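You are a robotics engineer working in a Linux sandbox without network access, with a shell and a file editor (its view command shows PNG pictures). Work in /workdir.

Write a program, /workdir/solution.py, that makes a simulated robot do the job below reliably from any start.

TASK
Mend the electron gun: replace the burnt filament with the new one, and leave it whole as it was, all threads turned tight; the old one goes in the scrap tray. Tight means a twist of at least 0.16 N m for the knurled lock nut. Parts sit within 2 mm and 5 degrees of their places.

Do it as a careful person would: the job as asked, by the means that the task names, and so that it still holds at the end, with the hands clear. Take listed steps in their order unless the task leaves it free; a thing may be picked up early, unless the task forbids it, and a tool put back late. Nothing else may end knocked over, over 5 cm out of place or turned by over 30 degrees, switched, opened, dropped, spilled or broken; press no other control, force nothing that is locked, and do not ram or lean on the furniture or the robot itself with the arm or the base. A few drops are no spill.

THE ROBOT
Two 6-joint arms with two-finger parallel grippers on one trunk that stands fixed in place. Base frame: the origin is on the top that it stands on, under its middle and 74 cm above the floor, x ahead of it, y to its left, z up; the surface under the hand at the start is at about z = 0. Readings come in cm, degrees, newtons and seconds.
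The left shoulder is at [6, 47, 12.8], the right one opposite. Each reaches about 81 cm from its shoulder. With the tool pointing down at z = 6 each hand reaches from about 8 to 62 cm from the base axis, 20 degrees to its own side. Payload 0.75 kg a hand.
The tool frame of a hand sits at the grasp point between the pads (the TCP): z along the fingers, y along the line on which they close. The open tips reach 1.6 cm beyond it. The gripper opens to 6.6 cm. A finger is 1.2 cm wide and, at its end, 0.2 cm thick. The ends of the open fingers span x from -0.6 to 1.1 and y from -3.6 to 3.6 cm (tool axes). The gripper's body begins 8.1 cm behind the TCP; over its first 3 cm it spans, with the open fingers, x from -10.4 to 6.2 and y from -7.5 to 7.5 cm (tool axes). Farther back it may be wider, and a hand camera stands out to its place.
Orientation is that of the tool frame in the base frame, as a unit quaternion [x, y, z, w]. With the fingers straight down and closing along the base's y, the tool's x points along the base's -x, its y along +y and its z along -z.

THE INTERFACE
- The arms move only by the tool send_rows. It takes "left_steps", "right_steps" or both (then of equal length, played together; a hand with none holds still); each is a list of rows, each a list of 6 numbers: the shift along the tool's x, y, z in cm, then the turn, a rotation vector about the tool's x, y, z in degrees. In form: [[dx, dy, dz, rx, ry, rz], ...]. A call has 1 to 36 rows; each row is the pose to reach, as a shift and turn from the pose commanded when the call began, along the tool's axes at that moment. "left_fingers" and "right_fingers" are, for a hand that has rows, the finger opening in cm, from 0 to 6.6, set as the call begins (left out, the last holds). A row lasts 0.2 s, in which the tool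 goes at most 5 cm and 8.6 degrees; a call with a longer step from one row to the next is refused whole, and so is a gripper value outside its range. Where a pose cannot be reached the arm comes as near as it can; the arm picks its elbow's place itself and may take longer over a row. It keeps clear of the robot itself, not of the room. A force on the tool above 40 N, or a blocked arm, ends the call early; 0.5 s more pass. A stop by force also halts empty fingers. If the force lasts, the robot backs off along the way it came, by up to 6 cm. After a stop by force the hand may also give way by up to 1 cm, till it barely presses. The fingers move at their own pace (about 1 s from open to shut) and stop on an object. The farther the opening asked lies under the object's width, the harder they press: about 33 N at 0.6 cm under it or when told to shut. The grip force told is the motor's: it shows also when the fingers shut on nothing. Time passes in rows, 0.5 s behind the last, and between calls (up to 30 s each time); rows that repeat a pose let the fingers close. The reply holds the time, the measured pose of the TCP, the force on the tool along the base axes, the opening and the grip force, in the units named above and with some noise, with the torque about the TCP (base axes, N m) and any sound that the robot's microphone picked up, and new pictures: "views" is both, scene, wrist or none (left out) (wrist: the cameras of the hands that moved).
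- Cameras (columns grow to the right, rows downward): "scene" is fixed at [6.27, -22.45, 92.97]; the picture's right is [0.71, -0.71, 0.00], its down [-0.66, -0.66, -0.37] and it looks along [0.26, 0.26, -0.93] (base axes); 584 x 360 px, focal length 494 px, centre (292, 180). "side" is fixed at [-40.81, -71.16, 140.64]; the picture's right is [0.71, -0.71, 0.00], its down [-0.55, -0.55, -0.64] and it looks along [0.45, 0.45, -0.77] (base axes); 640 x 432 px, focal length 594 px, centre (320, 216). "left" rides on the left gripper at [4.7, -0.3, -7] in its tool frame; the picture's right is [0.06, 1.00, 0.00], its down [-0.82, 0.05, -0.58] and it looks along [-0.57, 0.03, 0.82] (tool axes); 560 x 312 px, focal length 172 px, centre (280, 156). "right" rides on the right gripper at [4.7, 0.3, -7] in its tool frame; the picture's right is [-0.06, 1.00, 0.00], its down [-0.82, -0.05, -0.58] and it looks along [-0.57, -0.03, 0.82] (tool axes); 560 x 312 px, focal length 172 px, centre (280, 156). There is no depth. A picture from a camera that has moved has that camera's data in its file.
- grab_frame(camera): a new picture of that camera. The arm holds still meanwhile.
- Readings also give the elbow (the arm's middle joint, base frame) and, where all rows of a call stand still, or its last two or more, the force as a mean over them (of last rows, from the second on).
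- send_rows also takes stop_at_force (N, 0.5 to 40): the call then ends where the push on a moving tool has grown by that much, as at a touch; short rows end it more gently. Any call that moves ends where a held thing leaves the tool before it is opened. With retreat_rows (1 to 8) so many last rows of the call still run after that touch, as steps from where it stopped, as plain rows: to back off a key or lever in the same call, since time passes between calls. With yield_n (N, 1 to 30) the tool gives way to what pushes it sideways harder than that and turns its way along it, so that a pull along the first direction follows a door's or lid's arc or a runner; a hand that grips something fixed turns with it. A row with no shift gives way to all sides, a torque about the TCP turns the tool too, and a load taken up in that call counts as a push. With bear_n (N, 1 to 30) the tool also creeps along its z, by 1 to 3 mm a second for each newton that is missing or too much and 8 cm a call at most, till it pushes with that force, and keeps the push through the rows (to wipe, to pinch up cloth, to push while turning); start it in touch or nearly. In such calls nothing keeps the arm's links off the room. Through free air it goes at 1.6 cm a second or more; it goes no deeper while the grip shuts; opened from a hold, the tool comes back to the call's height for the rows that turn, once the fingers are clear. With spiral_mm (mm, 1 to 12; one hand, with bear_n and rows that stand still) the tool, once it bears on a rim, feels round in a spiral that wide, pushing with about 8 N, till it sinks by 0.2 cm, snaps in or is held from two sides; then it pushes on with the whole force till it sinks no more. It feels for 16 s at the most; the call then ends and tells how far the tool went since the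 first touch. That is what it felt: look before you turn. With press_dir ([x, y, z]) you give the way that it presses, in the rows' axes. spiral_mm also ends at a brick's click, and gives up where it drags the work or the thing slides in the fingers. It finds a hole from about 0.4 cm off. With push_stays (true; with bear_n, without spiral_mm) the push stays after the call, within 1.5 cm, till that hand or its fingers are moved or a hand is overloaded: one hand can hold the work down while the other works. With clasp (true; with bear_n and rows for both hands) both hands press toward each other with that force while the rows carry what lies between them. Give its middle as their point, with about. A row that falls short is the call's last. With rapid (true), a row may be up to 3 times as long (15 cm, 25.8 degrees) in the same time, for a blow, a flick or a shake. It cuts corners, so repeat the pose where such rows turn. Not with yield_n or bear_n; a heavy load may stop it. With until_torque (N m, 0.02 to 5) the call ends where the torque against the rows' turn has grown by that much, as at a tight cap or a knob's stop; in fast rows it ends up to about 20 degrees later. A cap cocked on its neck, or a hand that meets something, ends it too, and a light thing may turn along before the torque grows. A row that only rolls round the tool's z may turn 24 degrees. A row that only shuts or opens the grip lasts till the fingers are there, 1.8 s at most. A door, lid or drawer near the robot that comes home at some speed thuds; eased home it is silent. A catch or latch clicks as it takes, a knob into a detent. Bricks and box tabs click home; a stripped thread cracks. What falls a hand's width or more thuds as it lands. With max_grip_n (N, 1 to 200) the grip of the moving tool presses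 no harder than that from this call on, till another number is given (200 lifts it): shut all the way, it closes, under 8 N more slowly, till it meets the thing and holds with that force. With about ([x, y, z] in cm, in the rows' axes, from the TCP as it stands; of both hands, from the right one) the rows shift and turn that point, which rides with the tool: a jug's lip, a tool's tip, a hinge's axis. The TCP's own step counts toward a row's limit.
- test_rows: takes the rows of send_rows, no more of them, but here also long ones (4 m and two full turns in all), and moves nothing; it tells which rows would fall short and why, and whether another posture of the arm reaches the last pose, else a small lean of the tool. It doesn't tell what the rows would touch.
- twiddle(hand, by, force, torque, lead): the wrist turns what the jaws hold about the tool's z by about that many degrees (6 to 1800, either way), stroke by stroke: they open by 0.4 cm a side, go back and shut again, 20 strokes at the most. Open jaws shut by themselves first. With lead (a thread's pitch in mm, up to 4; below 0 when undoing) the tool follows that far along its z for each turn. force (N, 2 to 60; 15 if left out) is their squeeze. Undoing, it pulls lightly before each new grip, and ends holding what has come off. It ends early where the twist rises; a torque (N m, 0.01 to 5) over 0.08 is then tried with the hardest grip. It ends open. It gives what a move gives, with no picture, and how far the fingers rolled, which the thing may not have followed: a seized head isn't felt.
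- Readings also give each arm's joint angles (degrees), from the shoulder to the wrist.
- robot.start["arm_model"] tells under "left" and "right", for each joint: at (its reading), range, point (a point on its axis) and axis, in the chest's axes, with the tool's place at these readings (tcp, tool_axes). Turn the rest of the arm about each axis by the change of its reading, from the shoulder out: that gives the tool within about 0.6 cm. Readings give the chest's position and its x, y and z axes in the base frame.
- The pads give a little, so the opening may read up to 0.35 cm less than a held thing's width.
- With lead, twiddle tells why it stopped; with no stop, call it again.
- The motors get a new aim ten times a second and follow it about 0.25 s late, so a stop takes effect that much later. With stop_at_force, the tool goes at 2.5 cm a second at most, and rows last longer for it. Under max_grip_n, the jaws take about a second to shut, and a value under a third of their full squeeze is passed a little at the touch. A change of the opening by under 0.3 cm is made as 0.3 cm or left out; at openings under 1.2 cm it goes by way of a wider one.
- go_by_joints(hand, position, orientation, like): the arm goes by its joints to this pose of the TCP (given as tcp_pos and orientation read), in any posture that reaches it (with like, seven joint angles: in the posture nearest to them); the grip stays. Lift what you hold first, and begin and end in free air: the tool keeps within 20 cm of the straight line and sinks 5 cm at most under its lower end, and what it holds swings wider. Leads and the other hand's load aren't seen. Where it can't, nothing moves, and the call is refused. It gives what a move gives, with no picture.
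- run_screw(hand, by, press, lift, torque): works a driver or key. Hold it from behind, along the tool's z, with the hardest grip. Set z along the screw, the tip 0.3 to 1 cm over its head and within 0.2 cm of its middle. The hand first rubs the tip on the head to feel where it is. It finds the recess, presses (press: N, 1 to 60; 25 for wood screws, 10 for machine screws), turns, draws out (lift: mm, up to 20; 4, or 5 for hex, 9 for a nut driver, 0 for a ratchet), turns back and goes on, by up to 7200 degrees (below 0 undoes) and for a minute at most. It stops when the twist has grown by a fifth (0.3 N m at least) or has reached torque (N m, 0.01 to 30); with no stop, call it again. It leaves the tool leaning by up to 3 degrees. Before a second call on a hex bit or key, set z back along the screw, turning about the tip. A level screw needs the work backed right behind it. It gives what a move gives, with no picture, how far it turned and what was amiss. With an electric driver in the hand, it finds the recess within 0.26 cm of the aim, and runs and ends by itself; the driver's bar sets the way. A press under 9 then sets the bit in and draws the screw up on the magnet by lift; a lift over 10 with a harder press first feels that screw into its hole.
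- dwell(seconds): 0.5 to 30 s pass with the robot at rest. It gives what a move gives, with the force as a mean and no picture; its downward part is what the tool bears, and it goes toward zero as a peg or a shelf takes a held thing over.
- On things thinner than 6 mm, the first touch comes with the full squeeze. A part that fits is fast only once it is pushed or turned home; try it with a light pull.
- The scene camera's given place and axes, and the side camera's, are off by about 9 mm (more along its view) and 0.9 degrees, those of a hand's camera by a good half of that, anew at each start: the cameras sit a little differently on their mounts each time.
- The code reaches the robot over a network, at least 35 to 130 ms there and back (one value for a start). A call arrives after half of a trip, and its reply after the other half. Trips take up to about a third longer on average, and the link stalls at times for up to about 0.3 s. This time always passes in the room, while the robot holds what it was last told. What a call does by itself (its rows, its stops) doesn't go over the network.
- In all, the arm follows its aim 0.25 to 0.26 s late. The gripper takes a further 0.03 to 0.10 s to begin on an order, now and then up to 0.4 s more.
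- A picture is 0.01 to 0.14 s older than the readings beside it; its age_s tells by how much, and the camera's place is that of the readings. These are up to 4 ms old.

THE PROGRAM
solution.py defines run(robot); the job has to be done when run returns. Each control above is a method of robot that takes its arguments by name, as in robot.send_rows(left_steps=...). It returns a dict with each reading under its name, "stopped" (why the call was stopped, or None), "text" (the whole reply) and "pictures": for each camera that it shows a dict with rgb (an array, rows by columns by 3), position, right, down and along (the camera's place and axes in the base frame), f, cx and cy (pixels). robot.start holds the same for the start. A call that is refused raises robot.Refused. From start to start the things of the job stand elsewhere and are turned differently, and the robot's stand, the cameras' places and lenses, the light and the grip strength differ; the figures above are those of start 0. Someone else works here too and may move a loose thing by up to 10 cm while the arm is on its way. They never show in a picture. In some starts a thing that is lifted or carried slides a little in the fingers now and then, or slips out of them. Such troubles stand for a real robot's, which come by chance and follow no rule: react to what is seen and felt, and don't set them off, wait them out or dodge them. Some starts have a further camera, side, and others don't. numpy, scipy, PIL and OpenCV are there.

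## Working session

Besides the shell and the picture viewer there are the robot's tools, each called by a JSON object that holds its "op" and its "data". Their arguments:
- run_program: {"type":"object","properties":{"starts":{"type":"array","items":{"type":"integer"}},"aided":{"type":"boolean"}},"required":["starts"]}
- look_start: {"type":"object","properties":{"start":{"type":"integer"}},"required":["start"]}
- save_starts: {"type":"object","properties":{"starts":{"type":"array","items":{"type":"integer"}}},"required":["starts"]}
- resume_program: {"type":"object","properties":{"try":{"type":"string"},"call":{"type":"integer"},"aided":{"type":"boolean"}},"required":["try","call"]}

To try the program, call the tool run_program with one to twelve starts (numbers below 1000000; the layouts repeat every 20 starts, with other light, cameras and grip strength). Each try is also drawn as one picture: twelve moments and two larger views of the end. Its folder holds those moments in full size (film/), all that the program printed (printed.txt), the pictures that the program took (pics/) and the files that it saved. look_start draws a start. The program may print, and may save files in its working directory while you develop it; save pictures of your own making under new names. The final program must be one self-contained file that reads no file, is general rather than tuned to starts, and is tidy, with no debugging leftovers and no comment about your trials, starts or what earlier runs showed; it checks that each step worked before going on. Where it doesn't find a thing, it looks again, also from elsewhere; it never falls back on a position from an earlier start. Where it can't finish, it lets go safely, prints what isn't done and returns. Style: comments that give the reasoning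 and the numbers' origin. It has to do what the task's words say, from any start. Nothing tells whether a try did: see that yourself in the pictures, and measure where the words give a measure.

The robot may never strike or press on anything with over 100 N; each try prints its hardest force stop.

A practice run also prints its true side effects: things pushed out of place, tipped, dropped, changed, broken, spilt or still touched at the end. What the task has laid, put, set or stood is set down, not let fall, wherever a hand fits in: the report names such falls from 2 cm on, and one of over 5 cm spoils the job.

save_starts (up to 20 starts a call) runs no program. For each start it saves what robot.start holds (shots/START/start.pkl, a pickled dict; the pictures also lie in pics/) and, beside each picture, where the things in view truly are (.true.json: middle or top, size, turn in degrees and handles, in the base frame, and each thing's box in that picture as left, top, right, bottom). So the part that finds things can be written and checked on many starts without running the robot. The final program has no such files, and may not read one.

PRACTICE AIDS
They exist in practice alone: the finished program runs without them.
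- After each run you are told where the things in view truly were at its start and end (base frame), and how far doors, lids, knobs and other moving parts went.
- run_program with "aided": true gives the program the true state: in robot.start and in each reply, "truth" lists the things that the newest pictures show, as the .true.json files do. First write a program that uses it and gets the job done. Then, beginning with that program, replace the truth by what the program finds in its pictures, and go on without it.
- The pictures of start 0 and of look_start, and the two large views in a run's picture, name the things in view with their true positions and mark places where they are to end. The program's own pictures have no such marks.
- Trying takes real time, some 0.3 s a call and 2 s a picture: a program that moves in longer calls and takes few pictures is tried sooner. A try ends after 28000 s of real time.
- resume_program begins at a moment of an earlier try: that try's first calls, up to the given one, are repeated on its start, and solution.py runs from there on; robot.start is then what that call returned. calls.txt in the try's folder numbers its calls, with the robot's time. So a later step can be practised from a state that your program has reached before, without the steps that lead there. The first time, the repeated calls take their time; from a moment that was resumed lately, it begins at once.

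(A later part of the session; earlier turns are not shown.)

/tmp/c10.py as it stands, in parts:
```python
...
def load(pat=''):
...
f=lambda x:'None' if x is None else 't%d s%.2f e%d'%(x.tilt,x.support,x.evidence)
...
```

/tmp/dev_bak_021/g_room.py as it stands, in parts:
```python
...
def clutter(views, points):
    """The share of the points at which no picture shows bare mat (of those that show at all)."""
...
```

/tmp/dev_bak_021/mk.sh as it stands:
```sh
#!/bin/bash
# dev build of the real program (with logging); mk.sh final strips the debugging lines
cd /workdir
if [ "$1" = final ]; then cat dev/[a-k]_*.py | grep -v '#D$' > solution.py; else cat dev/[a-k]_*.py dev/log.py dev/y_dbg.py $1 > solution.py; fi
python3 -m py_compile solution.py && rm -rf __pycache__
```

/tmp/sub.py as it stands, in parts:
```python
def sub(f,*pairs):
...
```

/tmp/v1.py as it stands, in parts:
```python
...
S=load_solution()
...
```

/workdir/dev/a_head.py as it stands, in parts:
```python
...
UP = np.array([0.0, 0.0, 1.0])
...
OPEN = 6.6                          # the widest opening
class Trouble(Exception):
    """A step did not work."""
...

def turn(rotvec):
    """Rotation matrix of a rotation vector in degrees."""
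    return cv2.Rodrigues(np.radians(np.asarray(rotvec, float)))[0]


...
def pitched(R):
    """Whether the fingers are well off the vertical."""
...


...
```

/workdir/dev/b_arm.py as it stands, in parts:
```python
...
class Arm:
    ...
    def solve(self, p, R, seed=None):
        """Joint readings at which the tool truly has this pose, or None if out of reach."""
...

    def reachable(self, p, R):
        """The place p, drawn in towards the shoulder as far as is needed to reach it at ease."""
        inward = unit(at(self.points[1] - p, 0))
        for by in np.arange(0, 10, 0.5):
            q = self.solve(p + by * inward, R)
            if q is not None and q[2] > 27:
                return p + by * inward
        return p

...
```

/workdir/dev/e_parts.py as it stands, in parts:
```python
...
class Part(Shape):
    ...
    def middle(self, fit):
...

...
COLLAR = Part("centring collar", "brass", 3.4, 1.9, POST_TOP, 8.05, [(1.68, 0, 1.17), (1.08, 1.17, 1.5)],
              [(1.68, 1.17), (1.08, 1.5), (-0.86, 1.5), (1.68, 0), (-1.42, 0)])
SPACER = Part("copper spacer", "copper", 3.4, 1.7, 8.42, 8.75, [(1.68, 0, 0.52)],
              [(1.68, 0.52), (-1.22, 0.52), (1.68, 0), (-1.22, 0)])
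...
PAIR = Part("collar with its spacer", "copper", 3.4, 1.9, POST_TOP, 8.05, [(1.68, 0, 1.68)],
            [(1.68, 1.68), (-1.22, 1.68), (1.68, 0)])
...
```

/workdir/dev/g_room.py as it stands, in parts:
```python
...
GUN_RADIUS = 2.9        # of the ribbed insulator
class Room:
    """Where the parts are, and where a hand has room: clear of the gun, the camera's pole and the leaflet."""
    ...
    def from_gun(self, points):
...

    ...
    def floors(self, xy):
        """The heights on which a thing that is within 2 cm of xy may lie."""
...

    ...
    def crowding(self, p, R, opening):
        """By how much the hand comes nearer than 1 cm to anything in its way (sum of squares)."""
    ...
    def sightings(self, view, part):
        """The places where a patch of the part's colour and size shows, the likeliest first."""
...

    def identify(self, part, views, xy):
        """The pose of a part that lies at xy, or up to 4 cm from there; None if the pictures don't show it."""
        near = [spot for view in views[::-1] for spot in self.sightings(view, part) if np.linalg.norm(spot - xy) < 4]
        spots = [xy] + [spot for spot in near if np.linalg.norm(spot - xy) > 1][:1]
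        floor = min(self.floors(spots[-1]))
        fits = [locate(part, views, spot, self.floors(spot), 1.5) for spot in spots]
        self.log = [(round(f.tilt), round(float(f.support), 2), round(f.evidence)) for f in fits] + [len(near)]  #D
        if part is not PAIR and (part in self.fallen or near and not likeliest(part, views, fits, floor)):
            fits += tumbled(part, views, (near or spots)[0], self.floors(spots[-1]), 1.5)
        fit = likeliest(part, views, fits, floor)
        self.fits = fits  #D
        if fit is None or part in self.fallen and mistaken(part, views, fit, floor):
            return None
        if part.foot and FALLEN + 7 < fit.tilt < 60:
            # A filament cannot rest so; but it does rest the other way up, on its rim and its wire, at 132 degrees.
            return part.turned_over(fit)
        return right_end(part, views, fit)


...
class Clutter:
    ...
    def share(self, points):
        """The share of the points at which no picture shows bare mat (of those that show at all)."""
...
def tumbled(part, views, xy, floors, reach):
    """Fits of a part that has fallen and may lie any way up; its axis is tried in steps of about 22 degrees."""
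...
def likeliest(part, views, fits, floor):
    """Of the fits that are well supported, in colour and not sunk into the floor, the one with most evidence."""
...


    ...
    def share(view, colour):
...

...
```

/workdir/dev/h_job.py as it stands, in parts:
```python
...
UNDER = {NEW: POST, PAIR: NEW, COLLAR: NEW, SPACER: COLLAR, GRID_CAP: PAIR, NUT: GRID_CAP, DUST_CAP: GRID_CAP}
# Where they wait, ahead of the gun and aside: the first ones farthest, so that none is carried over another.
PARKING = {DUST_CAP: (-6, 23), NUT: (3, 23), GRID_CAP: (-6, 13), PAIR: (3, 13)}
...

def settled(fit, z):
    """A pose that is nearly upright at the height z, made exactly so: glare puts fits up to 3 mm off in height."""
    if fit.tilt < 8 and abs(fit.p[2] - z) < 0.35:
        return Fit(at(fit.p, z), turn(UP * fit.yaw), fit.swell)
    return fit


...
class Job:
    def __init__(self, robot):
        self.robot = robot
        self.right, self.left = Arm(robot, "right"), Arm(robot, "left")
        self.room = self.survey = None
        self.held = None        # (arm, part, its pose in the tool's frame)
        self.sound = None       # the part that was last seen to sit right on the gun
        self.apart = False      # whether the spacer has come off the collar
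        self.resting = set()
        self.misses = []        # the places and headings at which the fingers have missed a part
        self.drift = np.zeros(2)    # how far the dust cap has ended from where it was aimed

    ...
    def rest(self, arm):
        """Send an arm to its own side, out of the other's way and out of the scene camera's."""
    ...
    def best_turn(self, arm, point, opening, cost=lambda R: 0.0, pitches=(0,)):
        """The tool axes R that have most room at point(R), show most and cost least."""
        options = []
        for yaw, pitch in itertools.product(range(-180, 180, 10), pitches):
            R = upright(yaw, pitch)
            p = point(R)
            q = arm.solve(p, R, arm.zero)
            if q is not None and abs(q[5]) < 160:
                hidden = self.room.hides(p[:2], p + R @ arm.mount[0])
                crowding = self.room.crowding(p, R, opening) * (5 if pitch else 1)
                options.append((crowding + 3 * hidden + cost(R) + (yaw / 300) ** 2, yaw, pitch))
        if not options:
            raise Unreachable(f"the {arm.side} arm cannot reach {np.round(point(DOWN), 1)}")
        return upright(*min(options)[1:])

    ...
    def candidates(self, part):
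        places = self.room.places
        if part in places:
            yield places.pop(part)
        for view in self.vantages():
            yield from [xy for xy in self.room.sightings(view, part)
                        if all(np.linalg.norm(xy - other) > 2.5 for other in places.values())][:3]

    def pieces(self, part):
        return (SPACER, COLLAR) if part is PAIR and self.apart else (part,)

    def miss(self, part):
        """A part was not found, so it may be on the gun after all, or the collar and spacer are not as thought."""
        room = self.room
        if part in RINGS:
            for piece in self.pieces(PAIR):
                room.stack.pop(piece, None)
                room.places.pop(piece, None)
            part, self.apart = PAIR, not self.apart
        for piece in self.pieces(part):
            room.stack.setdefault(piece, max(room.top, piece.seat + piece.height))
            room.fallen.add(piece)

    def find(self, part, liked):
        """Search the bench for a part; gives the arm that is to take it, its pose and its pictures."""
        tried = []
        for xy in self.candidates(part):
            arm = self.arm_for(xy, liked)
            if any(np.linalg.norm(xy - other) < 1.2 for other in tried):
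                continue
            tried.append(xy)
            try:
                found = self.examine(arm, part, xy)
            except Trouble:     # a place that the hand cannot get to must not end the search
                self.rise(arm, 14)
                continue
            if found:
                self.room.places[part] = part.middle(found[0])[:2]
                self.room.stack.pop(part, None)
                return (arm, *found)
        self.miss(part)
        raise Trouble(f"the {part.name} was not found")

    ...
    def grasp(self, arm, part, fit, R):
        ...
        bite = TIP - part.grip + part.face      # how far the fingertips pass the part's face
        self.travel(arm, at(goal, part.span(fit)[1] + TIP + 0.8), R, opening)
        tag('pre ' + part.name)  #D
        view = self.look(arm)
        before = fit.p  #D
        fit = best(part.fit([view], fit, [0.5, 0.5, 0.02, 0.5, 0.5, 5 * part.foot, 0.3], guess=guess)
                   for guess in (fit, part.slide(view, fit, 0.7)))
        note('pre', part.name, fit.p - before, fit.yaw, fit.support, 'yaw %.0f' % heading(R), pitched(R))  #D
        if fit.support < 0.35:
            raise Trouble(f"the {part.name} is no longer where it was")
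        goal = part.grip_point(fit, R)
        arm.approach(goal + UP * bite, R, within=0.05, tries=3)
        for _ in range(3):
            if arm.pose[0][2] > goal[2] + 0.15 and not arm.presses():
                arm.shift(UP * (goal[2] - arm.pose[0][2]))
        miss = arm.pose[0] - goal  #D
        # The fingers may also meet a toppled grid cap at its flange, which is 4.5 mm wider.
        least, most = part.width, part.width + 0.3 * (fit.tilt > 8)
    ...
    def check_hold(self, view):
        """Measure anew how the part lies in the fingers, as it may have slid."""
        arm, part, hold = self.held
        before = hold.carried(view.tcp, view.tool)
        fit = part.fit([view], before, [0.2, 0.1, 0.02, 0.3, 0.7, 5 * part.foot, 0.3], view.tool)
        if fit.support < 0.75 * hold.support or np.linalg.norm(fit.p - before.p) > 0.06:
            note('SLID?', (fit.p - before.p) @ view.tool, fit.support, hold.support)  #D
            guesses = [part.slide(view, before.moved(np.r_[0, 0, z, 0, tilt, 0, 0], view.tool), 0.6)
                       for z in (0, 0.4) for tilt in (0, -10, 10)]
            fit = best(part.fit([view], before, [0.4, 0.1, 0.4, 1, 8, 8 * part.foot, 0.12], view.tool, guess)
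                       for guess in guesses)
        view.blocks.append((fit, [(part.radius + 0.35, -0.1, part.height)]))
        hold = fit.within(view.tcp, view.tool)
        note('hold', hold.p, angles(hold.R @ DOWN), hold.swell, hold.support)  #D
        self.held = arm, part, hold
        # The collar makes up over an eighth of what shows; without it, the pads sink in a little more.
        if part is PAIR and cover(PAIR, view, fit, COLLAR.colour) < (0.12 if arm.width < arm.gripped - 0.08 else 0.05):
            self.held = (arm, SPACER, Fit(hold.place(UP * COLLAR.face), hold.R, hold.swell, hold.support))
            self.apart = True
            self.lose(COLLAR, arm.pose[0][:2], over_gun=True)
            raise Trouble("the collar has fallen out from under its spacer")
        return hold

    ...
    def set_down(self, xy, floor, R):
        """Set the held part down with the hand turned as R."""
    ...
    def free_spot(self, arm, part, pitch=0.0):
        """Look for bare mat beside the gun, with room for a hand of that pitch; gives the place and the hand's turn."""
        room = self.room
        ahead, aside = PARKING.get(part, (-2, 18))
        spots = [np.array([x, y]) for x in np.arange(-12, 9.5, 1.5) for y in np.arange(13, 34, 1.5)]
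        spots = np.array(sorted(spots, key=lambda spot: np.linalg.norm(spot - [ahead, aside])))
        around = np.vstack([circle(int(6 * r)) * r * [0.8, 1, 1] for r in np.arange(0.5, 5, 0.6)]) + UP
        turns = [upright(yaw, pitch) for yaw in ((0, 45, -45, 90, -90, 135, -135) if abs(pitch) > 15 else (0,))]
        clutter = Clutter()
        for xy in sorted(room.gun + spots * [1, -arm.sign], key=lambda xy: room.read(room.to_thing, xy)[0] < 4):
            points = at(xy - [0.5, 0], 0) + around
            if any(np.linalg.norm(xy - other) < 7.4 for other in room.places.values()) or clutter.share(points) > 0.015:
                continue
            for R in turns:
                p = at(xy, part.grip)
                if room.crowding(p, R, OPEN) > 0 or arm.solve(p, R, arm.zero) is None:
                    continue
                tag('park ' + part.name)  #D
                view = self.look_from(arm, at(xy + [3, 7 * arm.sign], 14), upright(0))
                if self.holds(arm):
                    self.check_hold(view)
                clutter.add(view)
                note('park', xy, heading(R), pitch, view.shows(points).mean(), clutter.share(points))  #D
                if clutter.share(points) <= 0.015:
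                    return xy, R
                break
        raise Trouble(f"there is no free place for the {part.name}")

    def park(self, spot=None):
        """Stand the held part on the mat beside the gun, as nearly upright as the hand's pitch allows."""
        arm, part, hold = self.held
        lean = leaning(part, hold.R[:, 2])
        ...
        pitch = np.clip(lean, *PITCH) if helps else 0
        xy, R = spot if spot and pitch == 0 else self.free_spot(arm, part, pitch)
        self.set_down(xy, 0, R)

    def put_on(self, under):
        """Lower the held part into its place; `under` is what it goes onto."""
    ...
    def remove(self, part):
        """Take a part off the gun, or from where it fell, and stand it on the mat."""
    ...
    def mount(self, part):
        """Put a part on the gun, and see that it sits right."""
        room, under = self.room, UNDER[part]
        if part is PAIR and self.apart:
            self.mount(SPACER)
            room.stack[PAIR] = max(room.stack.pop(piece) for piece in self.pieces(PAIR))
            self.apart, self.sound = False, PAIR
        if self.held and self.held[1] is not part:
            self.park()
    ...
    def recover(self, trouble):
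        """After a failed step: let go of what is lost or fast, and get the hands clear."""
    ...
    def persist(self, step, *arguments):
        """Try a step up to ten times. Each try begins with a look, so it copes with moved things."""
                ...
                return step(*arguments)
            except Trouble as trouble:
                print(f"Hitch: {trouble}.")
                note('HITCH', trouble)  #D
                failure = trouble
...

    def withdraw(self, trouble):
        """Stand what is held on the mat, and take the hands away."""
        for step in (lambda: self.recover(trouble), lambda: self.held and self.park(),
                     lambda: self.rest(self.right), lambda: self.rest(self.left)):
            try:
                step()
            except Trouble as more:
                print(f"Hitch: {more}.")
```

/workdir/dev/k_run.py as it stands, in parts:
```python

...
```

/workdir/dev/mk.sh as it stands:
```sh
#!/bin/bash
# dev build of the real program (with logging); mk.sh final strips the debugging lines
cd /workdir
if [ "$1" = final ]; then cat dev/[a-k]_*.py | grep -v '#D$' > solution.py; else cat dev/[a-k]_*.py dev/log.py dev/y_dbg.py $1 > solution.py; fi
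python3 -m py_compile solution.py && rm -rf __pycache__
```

```bash
cat /tmp/c10.py; echo ------; cat /tmp/e12.py; echo ------; cat /tmp/cap.py; ls /tmp/cases | wc -l; ls /workdir/runs | tail -30
```

```text
# offline test of Room.identify on cached cases: c10.py [regex on 'run n name']
import os; os.environ['OMP_NUM_THREADS']=os.environ['OPENBLAS_NUM_THREADS']='1'
import sys,re,glob,time; sys.path.insert(0,'/tmp')
from v1 import *
import cv2
PARTS={p.name:p for p in (S.DUST_CAP,S.NUT,S.GRID_CAP,S.COLLAR,S.SPACER,S.PAIR,S.NEW,S.OLD)}
P={'dust cap':S.DUST_CAP,'knurled lock nut':S.NUT,'grid cap':S.GRID_CAP,'centring collar':S.COLLAR,'copper spacer':S.SPACER,'new filament':S.NEW,'burnt filament':S.OLD}
def load(pat=''):
    for f in sorted(glob.glob('/tmp/cases/*.pkl')):
        run=os.path.basename(f)[:-4]
        for c in pickle.load(open(f,'rb')):
            name='%s %d %s t%s'%(run,c['g'][-1]['n'],c['true'],c['t'].get('tilt'))
            if not re.search(pat,name): continue
            room=S.Room.__new__(S.Room); room.__dict__.update(c['room']); room.stack={}; room.places={}; room.fallen=set(); g=[]
            for d in c['g']:
                v=S.HandView.__new__(S.HandView); v.__dict__.update(d); v.rgb=v.rgb.astype('f4'); v.smooth=cv2.GaussianBlur(v.rgb,(0,0),0.5)
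                v.blocks=[(S.Fit(S.at(room.gun,0)),[(2.9,1,6.2),(2.1,1,7.15)])]; g.append(v)
            true=PARTS[c['true']]
            for t in (t for v in g for t in v.truth):
                q=P.get(t['name'])
                if q and q is not true and t['centre'][2]<5 and q not in (S.RINGS if true in S.RINGS else ())and q not in (S.NEW,S.OLD): room.places[q]=np.array(t['centre'][:2])
            yield name,room,true,c['t'],g
f=lambda x:'None' if x is None else 't%d s%.2f e%d'%(x.tilt,x.support,x.evidence)
if __name__=='__main__':
  ims=[];lab=[]
  for name,room,true,t,g in load(sys.argv[1] if len(sys.argv)>1 else ''):
      for part in (S.RINGS if true in S.RINGS else [true]):
        t0=time.time(); xy=g[-1].tcp[:2]+0.5*g[-1].tool[:2,0]*-1; room.fallen={part}
        b=room.identify(part,g,xy)
        flip=b and S.likeliest(part,g,[x for x in room.fits if x.R[:,2]@b.R[:,2]<0.5],0)
        ok=(b is None) if part is not true else b is not None and abs(S.wrap(b.tilt-t['tilt'],180 if part is S.SPACER else 360))<9
        if not ok or part is true: print('  ' if ok else '!!',name[4:],'as',part.name[:8] if part is not true else '',len(g),'|',f(b),'| 2nd',f(flip),'| best',f(max(room.fits,key=lambda x:x.evidence)),'%.0fs'%(time.time()-t0),flush=True)
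        if not ok:
            b=b or max(room.fits,key=lambda x:x.evidence)
            for v in (g[0],g[-1]): ims.append(draw(S,v,[(part,b)],half=50,k=3)); lab.append('%s %d'%(part.name,g[-1].n))
  if ims: mont(ims[:16],'/tmp/m.png',cols=4,labels=lab)
------
# drop test: the script itself opens the fingers now and then
_tr=Job.travel; DR=dict(n=0,last=None,rng=None,seen=set())
def travel(s,arm,p,R,fingers=None):
    if DR['rng'] is None: DR['rng']=np.random.default_rng(SEED+int(s.robot.start['pictures']['scene']['rgb'].sum())%100000)
    rng=DR['rng']
    if s.holds(arm) and DR['n']<MAXD and s.held[1] not in s.room.fallen and s.held[1] not in DR['seen'] and rng.random()<PD and not pitched(R):
        part=s.held[1]; here=arm.pose[0]; mid=here+rng.uniform(0,1)*(p-here)
        pitch=rng.choice(PITCHES)
        if pitch: mid=at(s.room.gun+unit((p if s.room.from_gun(p)>8 else here)[:2]-s.room.gun+[0,-arm.sign])*rng.uniform(12,20),0)
        mid[2]=max(mid[2],s.room.ground(mid)+part.grip+part.foot+1.5,0 if not pitch else 7 if pitch<60 else 11)
        Rm=upright(heading(arm.pose[1]))
        if pitch:
            for yaw in rng.permutation(np.arange(-130,140,10)):
                q=arm.solve(mid,upright(yaw,pitch),arm.solve(mid,upright(yaw,pitch/2),arm.zero))
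                if q is not None and abs(q[4])>35 and abs(q[3])<110 and abs(q[5])<140 and s.room.crowding(mid,upright(yaw,pitch),OPEN)==0: Rm=upright(yaw,pitch); break
        _tr(s,arm,mid,Rm)
        arm.fingers(OPEN); arm.fingers(OPEN); DR['n']+=1; DR['seen'].add(part)
        if pitched(Rm): s.rise(arm,mid[2]+3); s.straighten(arm)
        tag('dropped'); s.look(arm); note('DROP',part.name,mid-at(s.room.gun,0),pitch); T(s,None)
        raise Dropped('test drop')
    _tr(s,arm,p,R,fingers)
Job.travel=travel
------
class Enough(Exception): pass
_send=Arm.send
def send(s,*a,**k):
    if ROBOT[0].n>CAP: raise Enough
    return _send(s,*a,**k)
Arm.send=send
_run=run
def run(robot):
    try: _run(robot)
    except Enough: print('CUT OFF by the test cap')
8
039_start9
040_start0
040_start3
040_start6
040_start9
041_start1
041_start12
041_start15
041_start5
042_start1
042_start13
042_start17
042_start20
042_start22
042_start26
042_start29
042_start30
042_start31
042_start32
042_start34
042_start36
043_start36
044_start44
044_start45
044_start47
044_start48
044_start50
044_start55
044_start58
044_start59
```

```bash
cd /workdir/runs; for d in 044*; do echo "== $d"; ls $d | head -20 | tr '\n' ' '; done; grep -h "examined" 044*/notes.txt 042*/notes.txt 2>/dev/null | grep -v None | awk '{print $3,$4,$(NF-3),$(NF-1),$NF}' | sort | awk '{printf "%s | ", $0} END {print ""}' | head -c 7000
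```

```text
== 044_start44
calls.txt film.png notes.txt printed.txt solution.py state.pkl == 044_start45
calls.txt film.png notes.txt printed.txt solution.py state.pkl == 044_start47
calls.txt film.png notes.txt printed.txt solution.py state.pkl == 044_start48
calls.txt film.png notes.txt printed.txt solution.py state.pkl == 044_start50
calls.txt film.png notes.txt printed.txt solution.py state.pkl == 044_start55
calls.txt film.png notes.txt printed.txt solution.py state.pkl == 044_start58
calls.txt film.png notes.txt printed.txt solution.py state.pkl == 044_start59
calls.txt film.png notes.txt printed.txt snap.pkl solution.py state.pkl burnt filament t33 s0.90 e173 | centring collar t0 s0.81 e169 | centring collar t23 s0.81 e167 | centring collar t90 s0.59 e85 | collar with t0 s0.79 e127 | collar with t0 s0.80 e132 | collar with t0 s0.81 e134 | collar with t0 s0.81 e134 | collar with t0 s0.81 e136 | collar with t0 s0.83 e140 | collar with t0 s0.83 e140 | collar with t0 s0.85 e147 | collar with t0 s0.85 e150 | collar with t0 s0.86 e152 | collar with t0 s0.87 e153 | collar with t0 s0.89 e160 | collar with t0 s0.89 e161 | collar with t0 s0.90 e162 | collar with t0 s0.90 e164 | collar with t0 s0.91 e166 | collar with t0 s0.91 e168 | collar with t0 s0.92 e170 | collar with t0 s0.92 e174 | collar with t0 s0.94 e180 | collar with t0 s0.96 e185 | copper spacer t0 s0.87 e151 | copper spacer t1 s0.85 e146 | copper spacer t1 s0.85 e150 | copper spacer t86 s0.46 e21 | copper spacer t91 s0.49 e32 | copper spacer t92 s0.45 e20 | dust cap t0 s0.67 e70 | dust cap t0 s0.71 e72 | dust cap t0 s0.76 e89 | dust cap t0 s0.86 e119 | dust cap t0 s0.86 e119 | dust cap t0 s0.86 e121 | dust cap t0 s0.86 e122 | dust cap t0 s0.86 e122 | dust cap t0 s0.86 e122 | dust cap t0 s0.87 e126 | dust cap t0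 s0.88 e108 | dust cap t0 s0.88 e127 | dust cap t0 s0.89 e127 | dust cap t0 s0.89 e128 | dust cap t0 s0.90 e125 | dust cap t0 s0.90 e131 | dust cap t3 s0.84 e116 | dust cap t4 s0.85 e121 | grid cap t0 s0.54 e8 | grid cap t0 s0.62 e13 | grid cap t0 s0.82 e136 | grid cap t0 s0.84 e143 | grid cap t0 s0.85 e145 | grid cap t0 s0.86 e148 | grid cap t0 s0.86 e150 | grid cap t0 s0.87 e141 | grid cap t0 s0.87 e151 | grid cap t0 s0.87 e152 | grid cap t0 s0.87 e152 | grid cap t0 s0.87 e154 | grid cap t0 s0.89 e160 | grid cap t0 s0.89 e160 | grid cap t0 s0.89 e161 | grid cap t0 s0.89 e162 | grid cap t0 s0.90 e163 | grid cap t0 s0.90 e164 | grid cap t0 s0.91 e165 | grid cap t0 s0.92 e168 | grid cap t19 s0.92 e171 | grid cap t20 s0.51 e8 | grid cap t27 s0.52 e10 | grid cap t54 s0.53 e8 | grid cap t69 s0.77 e8 | grid cap t8 s0.53 e10 | grid cap t87 s0.55 e11 | lock nut t0 s0.88 e224 | lock nut t0 s0.88 e231 | lock nut t0 s0.89 e234 | lock nut t0 s0.90 e228 | lock nut t0 s0.90 e235 | lock nut t0 s0.90 e239 | lock nut t0 s0.92 e213 | lock nut t0 s0.92 e229 | lock nut t0 s0.92 e245 | lock nut t0 s0.93 e248 | lock nut t0 s0.94 e251 | lock nut t0 s0.95 e224 | lock nut t0 s0.95 e240 | lock nut t0 s0.95 e261 | lock nut t0 s0.95 e262 | lock nut t0 s0.97 e239 | lock nut t0 s0.97 e262 | lock nut t0 s0.97 e268 | lock nut t110 s0.56 e45 | lock nut t112 s0.53 e52 | lock nut t113 s0.49 e24 | lock nut t113 s0.50 e28 | lock nut t113 s0.51 e31 | lock nut t113 s0.51 e32 | lock nut t90 s0.68 e147 | new filament t0 s0.71 e123 | new filament t0 s0.76 e126 | new filament t0 s0.83 e161 | new filament t0 s0.84 e155 | new filament t0 s0.85 e102 | new filament t0 s0.85 e158 | new filament t0 s0.85 e160 | new filament t0 s0.87 e170 | new filament t0 s0.88 e166 | new filament t0 s0.91 e178 | new filament t0 s0.92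 e177 | new filament t0 s0.92 e178 | new filament t0 s0.94 e183 | new filament t33 s0.81 e139 | new filament t33 s0.89 e160 | new filament t33 s0.96 e171 | new filament t33 s0.97 e173 | 
```

```bash
cd /workdir; cp -r dev /tmp/dev_bak_044; cat > /tmp/ed1.py <<'EOF'
import sys; sys.path.insert(0,'/tmp')
from sub import sub
sub('g_room.py',
('''        if part is not PAIR and (part in self.fallen or near and not likeliest(part, views, fits, floor)):
            fits += tumbled(part, views, (near or spots)[0], self.floors(spots[-1]), 1.5)
        fit = likeliest(part, views, fits, floor)
''','''        fits = self.credible(part, fits)
        if part is not PAIR and (part in self.fallen or near and not likeliest(part, views, fits, floor)):
            fits += self.credible(part, tumbled(part, views, (near or spots)[0], self.floors(spots[-1]), 1.5))
        fit = likeliest(part, views, fits, floor)
'''),
('''    def identify(self, part, views, xy):
''','''    def credible(self, part, fits):
        """The tray's walls and the gun's ribs also have edges, but few that fit; and nothing lies inside the gun."""
        return [fit for fit in fits if fit.evidence > (25 if fit.support > 0.6 else 65)
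                and self.from_gun(part.middle(fit)) > GUN_RADIUS]

    def identify(self, part, views, xy):
'''))
sub('b_arm.py',
('''    def reachable(self, p, R):
''','''    def can_work(self, p, R):
        """Whether it reaches a pose with the wrist clear of its stops and of its dead point.

        A pitched hand's wrist swings fast as the tool rises, so the way up is tried as well.
        """
        poses = [self.solve(p + UP * up, R, self.zero) for up in ((0, 4.5) if pitched(R) else (0,))]
        return all(q is not None and abs(q[5]) < 160 and (abs(q[4]) > 20 or not pitched(R)) for q in poses)

    def reachable(self, p, R):
'''))
sub('h_job.py',
('''# Where they wait,''','''# After a fall, the collar and its spacer may still be together, or either may hide the other.
RING_ORDERS = [(PAIR,), (COLLAR, SPACER), (SPACER, COLLAR)]
# Where the parts wait,'''),
('''        self.apart = False      # whether the spacer has come off the collar
''','''        self.rings = (PAIR,)    # as which pieces, and in which order, the collar and its spacer are taken
'''),
('''        self.drift = np.zeros(2) ''','''        self.bad_spots = []     # the places at which setting down has failed
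        self.drift = np.zeros(2) '''),
('''            q = arm.solve(p, R, arm.zero)
            if q is not None and abs(q[5]) < 160:
                hidden''','''            if arm.can_work(p, R):
                hidden'''),
('''        return (SPACER, COLLAR) if part is PAIR and self.apart else (part,)
''','''        return self.rings if part is PAIR else (part,)
'''),
('''            for piece in self.pieces(PAIR):
                room.stack.pop(piece, None)
                room.places.pop(piece, None)
            part, self.apart = PAIR, not self.apart
''','''            for piece in self.rings:
                room.stack.pop(piece, None)
                room.places.pop(piece, None)
            part, self.rings = PAIR, RING_ORDERS[(RING_ORDERS.index(self.rings) + 1) % len(RING_ORDERS)]
'''),
('''            self.apart = True
''','''            self.rings = (SPACER, COLLAR)
'''),
('''            if any(np.linalg.norm(xy - other) < 7.4 for other in room.places.values()) or clutter.share(points) > 0.015:
                continue
''','''            if near_any(xy, room.places.values(), 7.4) or near_any(xy, self.bad_spots, 2.5) or clutter.share(points) > 0.015:
                continue
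'''),
('''                if room.crowding(p, R, OPEN) > 0 or arm.solve(p, R, arm.zero) is None:
''','''                if room.crowding(p, R, OPEN) > 0 or not arm.can_work(p, R):
'''),
('''        self.set_down(xy, 0, R)

    def put_on''','''        self.bad_spots.append(xy)
        self.set_down(xy, 0, R)
        self.bad_spots.pop()

    def put_on'''),
('''def settled(fit, z):''','''def near_any(xy, others, reach):
    return any(np.linalg.norm(xy - other) < reach for other in others)


def settled(fit, z):'''),
('''            yield from [xy for xy in self.room.sightings(view, part)
                        if all(np.linalg.norm(xy - other) > 2.5 for other in places.values())][:3]
''','''            yield from [xy for xy in self.room.sightings(view, part) if not near_any(xy, places.values(), 2.5)][:3]
'''),
('''            if any(np.linalg.norm(xy - other) < 1.2 for other in tried):
''','''            if near_any(xy, tried, 1.2):
'''),
('''        if part is PAIR and self.apart:
            self.mount(SPACER)
            room.stack[PAIR] = max(room.stack.pop(piece) for piece in self.pieces(PAIR))
            self.apart, self.sound = False, PAIR
''','''        if part is PAIR and PAIR not in self.rings:
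            if room.fallen.issuperset(self.rings):
                self.remove(PAIR)
            self.mount(SPACER)
            room.stack[PAIR] = max(room.stack.pop(piece) for piece in self.rings)
            self.rings, self.sound = (PAIR,), PAIR
'''),
('''        if fit.support < 0.35:
            raise Trouble(f"the {part.name} is no longer''','''        if fit.support < 0.4:
            raise Trouble(f"the {part.name} is no longer'''),
('''            except Trouble as trouble:
                print(f"Hitch: {trouble}.")
                note''','''            except FAULTS as trouble:
                print(f"Hitch: {trouble}.")
                note'''),
('''        for step in (lambda: self.recover(trouble), lambda: self.held and self.park(),
                     lambda: self.rest(self.right), lambda: self.rest(self.left)):
            try:
                step()
            except Trouble as more:
                print(f"Hitch: {more}.")
''','''        with contextlib.suppress(*FAULTS):
            self.recover(trouble)
        for step in (lambda: self.held and self.park(), lambda: self.rest(self.right), lambda: self.rest(self.left)):
            with contextlib.suppress(*FAULTS):
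                self.persist(step)
'''))
sub('a_head.py',
('''def turn(rotvec):''','''FAULTS = (Trouble, ValueError, cv2.error)      # a picture on which a fit breaks down is a failed step too


def turn(rotvec):'''))
sub('k_run.py',("except Trouble as trouble","except FAULTS as trouble"))
EOF
python3 /tmp/ed1.py && grep -n "self.apart" dev/*.py; dev/mk.sh; cat /tmp/v1.py | head -20; sed -i 's/f(max(room.fits,key=lambda x:x.evidence))/f(max(room.fits,key=lambda x:x.evidence,default=None))/; s/b=b or max(room.fits,key=lambda x:x.evidence)/b=b or max(room.fits,key=lambda x:x.evidence,default=S.Fit(S.at(xy,0)))/' /tmp/c10.py; timeout 550 python3 /tmp/c10.py 2>&1 | cut -c1-130
```

```text
import sys; sys.path.insert(0,'/workdir/dev')
from replay import *; from mont import *
import numpy as np
S=load_solution()
def pics(run,ns):
    log=load_log(f'/workdir/runs/{run}/log.pkl')
    return [(n,log[n][3],list(log[n][2]['pictures'].values())[0]['rgb']) for n in ns if log[n][0]=='grab_frame']
def vs(run,a,b):
    log=load_log(f'/workdir/runs/{run}/log.pkl'); idx=[k for k,l in enumerate(log) if l[0]=='grab_frame' and l[1]['camera'] in('left','right')]
    V=views_of(S,run); return [(k,v) for k,v in zip(idx,V) if a<=k<=b]
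def crops(run,a,b,p,half=45,k=4):
    return [(draw(S,v,[],half=half,k=k,centre=v.project(np.array(p,float))),'%d %s'%(n,v.tag)) for n,v in vs(run,a,b)]
if __name__=='__main__':
    c=crops('040_start9',529,546,[32.6,24,1],30,5)+crops('040_start0',301,307,[37.6,6.6,1.7],30,5)
    mont([x for x,_ in c],'/tmp/m.png',cols=4,labels=[l for _,l in c])
   start0 307 burnt filament t33 as  1 | t30 s0.92 e47 | 2nd t149 s0.94 e33 | best t30 s0.92 e47 2s
   start6 253 lock nut t90 as  3 | t89 s0.60 e118 | 2nd t89 s0.53 e75 | best t89 s0.60 e118 2s
!! start6 270 lock nut t90 as  3 | None | 2nd None | best None 2s
   start6 309 lock nut t0 as  3 | t0 s0.99 e279 | 2nd None | best t0 s0.99 e279 2s
   start6 464 burnt filament t132 as  3 | t133 s0.61 e0 | 2nd t46 s0.61 e50 | best t46 s0.61 e50 2s
   start6 594 new filament t0 as  3 | t0 s0.78 e141 | 2nd t174 s0.80 e66 | best t0 s0.78 e141 3s
   start6 660 new filament t33 as  3 | t33 s0.92 e182 | 2nd None | best t33 s0.92 e182 3s
   start6 733 collar with its spacer t0 as  3 | t0 s0.94 e177 | 2nd None | best t0 s0.94 e177 0s
   start6 755 collar with its spacer t0 as  3 | t0 s0.85 e147 | 2nd None | best t0 s0.85 e147 0s
   start6 1007 grid cap t0 as  3 | t0 s0.86 e151 | 2nd None | best t0 s0.86 e151 2s
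   start6 1056 lock nut t0 as  3 | t0 s0.91 e241 | 2nd t179 s0.56 e80 | best t0 s0.91 e241 2s
   start6 1219 dust cap t0 as  3 | t0 s0.84 e118 | 2nd None | best t0 s0.84 e118 2s
   start9 329 new filament t33 as  3 | t33 s0.95 e169 | 2nd None | best t33 s0.95 e169 3s
   start9 537 new filament t132 as  3 | t132 s0.77 e0 | 2nd t47 s0.77 e93 | best t47 s0.77 e93 3s
   start9 588 new filament t132 as  3 | t133 s0.80 e0 | 2nd t46 s0.80 e94 | best t46 s0.80 e94 3s
   start1 134 dust cap t180 as  3 | t178 s0.80 e182 | 2nd t1 s0.99 e156 | best t178 s0.80 e182 2s
   start1 186 dust cap t87 as  3 | t88 s0.65 e110 | 2nd t89 s0.65 e91 | best t88 s0.65 e110 1s
   start1 221 dust cap t0 as  3 | t2 s0.81 e111 | 2nd t171 s0.57 e74 | best t2 s0.81 e111 1s
   start1 257 dust cap t90 as  3 | t88 s0.59 e0 | 2nd t91 s0.59 e102 | best t91 s0.59 e102 1s
   start1 292 dust cap t180 as  3 | t178 s0.76 e161 | 2nd t0 s0.92 e137 | best t178 s0.76 e161 1s
   start1 374 dust cap t0 as  3 | t0 s0.89 e129 | 2nd t169 s0.57 e71 | best t0 s0.89 e129 2s
   start12 120 dust cap t0 as  3 | t2 s0.91 e131 | 2nd t170 s0.59 e81 | best t2 s0.91 e131 2s
   start12 226 new filament t0 as  3 | t0 s0.80 e127 | 2nd t177 s0.81 e55 | best t0 s0.80 e127 3s
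   start12 364 grid cap t180 as  3 | t175 s0.79 e139 | 2nd None | best t175 s0.79 e139 2s
   start12 414 grid cap t180 as  3 | t175 s0.75 e142 | 2nd t24 s0.64 e79 | best t175 s0.75 e142 2s
   start12 451 grid cap t97 as  3 | t96 s0.64 e143 | 2nd None | best t96 s0.64 e143 1s
   start12 551 copper spacer t180 as  3 | t0 s0.85 e148 | 2nd None | best t0 s0.85 e148 1s
   start12 557 centring collar t180 as  3 | t175 s0.79 e134 | 2nd None | best t175 s0.79 e134 1s
   start15 131 dust cap t180 as  3 | t179 s0.78 e172 | 2nd t0 s0.97 e150 | best t179 s0.78 e172 1s
   start15 170 dust cap t90 as  3 | t90 s0.65 e136 | 2nd t90 s0.70 e108 | best t90 s0.65 e136 1s
   start15 208 dust cap t0 as  3 | t1 s0.87 e117 | 2nd None | best t1 s0.87 e117 1s
   start15 247 dust cap t90 as  3 | t87 s0.66 e0 | 2nd t92 s0.66 e145 | best t92 s0.66 e145 1s
   start15 285 dust cap t180 as  3 | t179 s0.82 e157 | 2nd t0 s1.00 e124 | best t179 s0.82 e157 2s
   start15 364 dust cap t0 as  3 | t0 s0.90 e128 | 2nd t172 s0.56 e67 | best t0 s0.90 e128 1s
   start5 111 dust cap t0 as  3 | t3 s0.88 e122 | 2nd None | best t3 s0.88 e122 1s
   start5 145 dust cap t90 as  3 | t88 s0.69 e0 | 2nd t91 s0.69 e161 | best t91 s0.69 e161 1s
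   start5 183 dust cap t180 as  3 | t178 s0.76 e160 | 2nd t0 s0.99 e154 | best t178 s0.76 e160 2s
   start5 219 dust cap t90 as  3 | t90 s0.66 e144 | 2nd t89 s0.70 e107 | best t90 s0.66 e144 1s
   start5 256 dust cap t0 as  3 | t3 s0.85 e93 | 2nd t176 s0.61 e72 | best t3 s0.85 e93 1s
   start5 330 dust cap t180 as  3 | t178 s0.68 e116 | 2nd t5 s0.75 e79 | best t178 s0.68 e116 1s
```

```bash
cd /workdir; cat > /tmp/c11.py <<'EOF'
import sys; sys.path.insert(0,'/tmp')
from c10 import *
S.Room.credible=lambda s,p,f:f
for name,room,true,t,g in load('start6 270'):
    xy=g[-1].tcp[:2]+0.5*g[-1].tool[:2,0]*-1; room.fallen={true}
    b=room.identify(true,g,xy); print(name,t['centre'],xy,f(b),[f(x) for x in room.fits])
EOF
timeout 100 python3 /tmp/c11.py; grep -h " pre " runs/042*/notes.txt | awk '{print $(NF-3)}' | sort -n | head -5 | tr '\n' ' '; df -h /workdir /tmp | tail -2
```

```text
040_start6 270 lock nut t90 [26.3, -21.2, 2.7] [ 28.19 -18.62] t89 s0.53 e61 ['t0 s0.12 e-134', 't0 s0.21 e-85', 't89 s0.53 e61', 't112 s0.23 e-48', 't89 s0.49 e42', 't90 s0.42 e8', 't133 s0.24 e-63', 't110 s0.20 e-92', 't72 s0.28 e-71', 't88 s0.20 e-78']
0.58 0.65 0.65 0.67 0.67 /dev/vda        252G  4.0G   78G   5% /
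/dev/vda        252G  4.0G   78G   5% /
```

View /tmp/m.png

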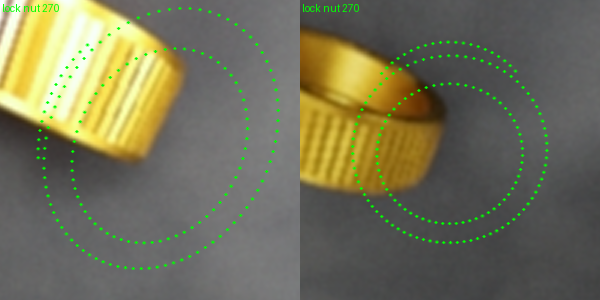

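```bash
cd /workdir; sed -i 's/(25 if fit.support > 0.6 else 65)/(25 if fit.support > 0.6 else 57)/' dev/g_room.py; dev/mk.sh; grep -c "DROP" solution.py
```

```text
0
```

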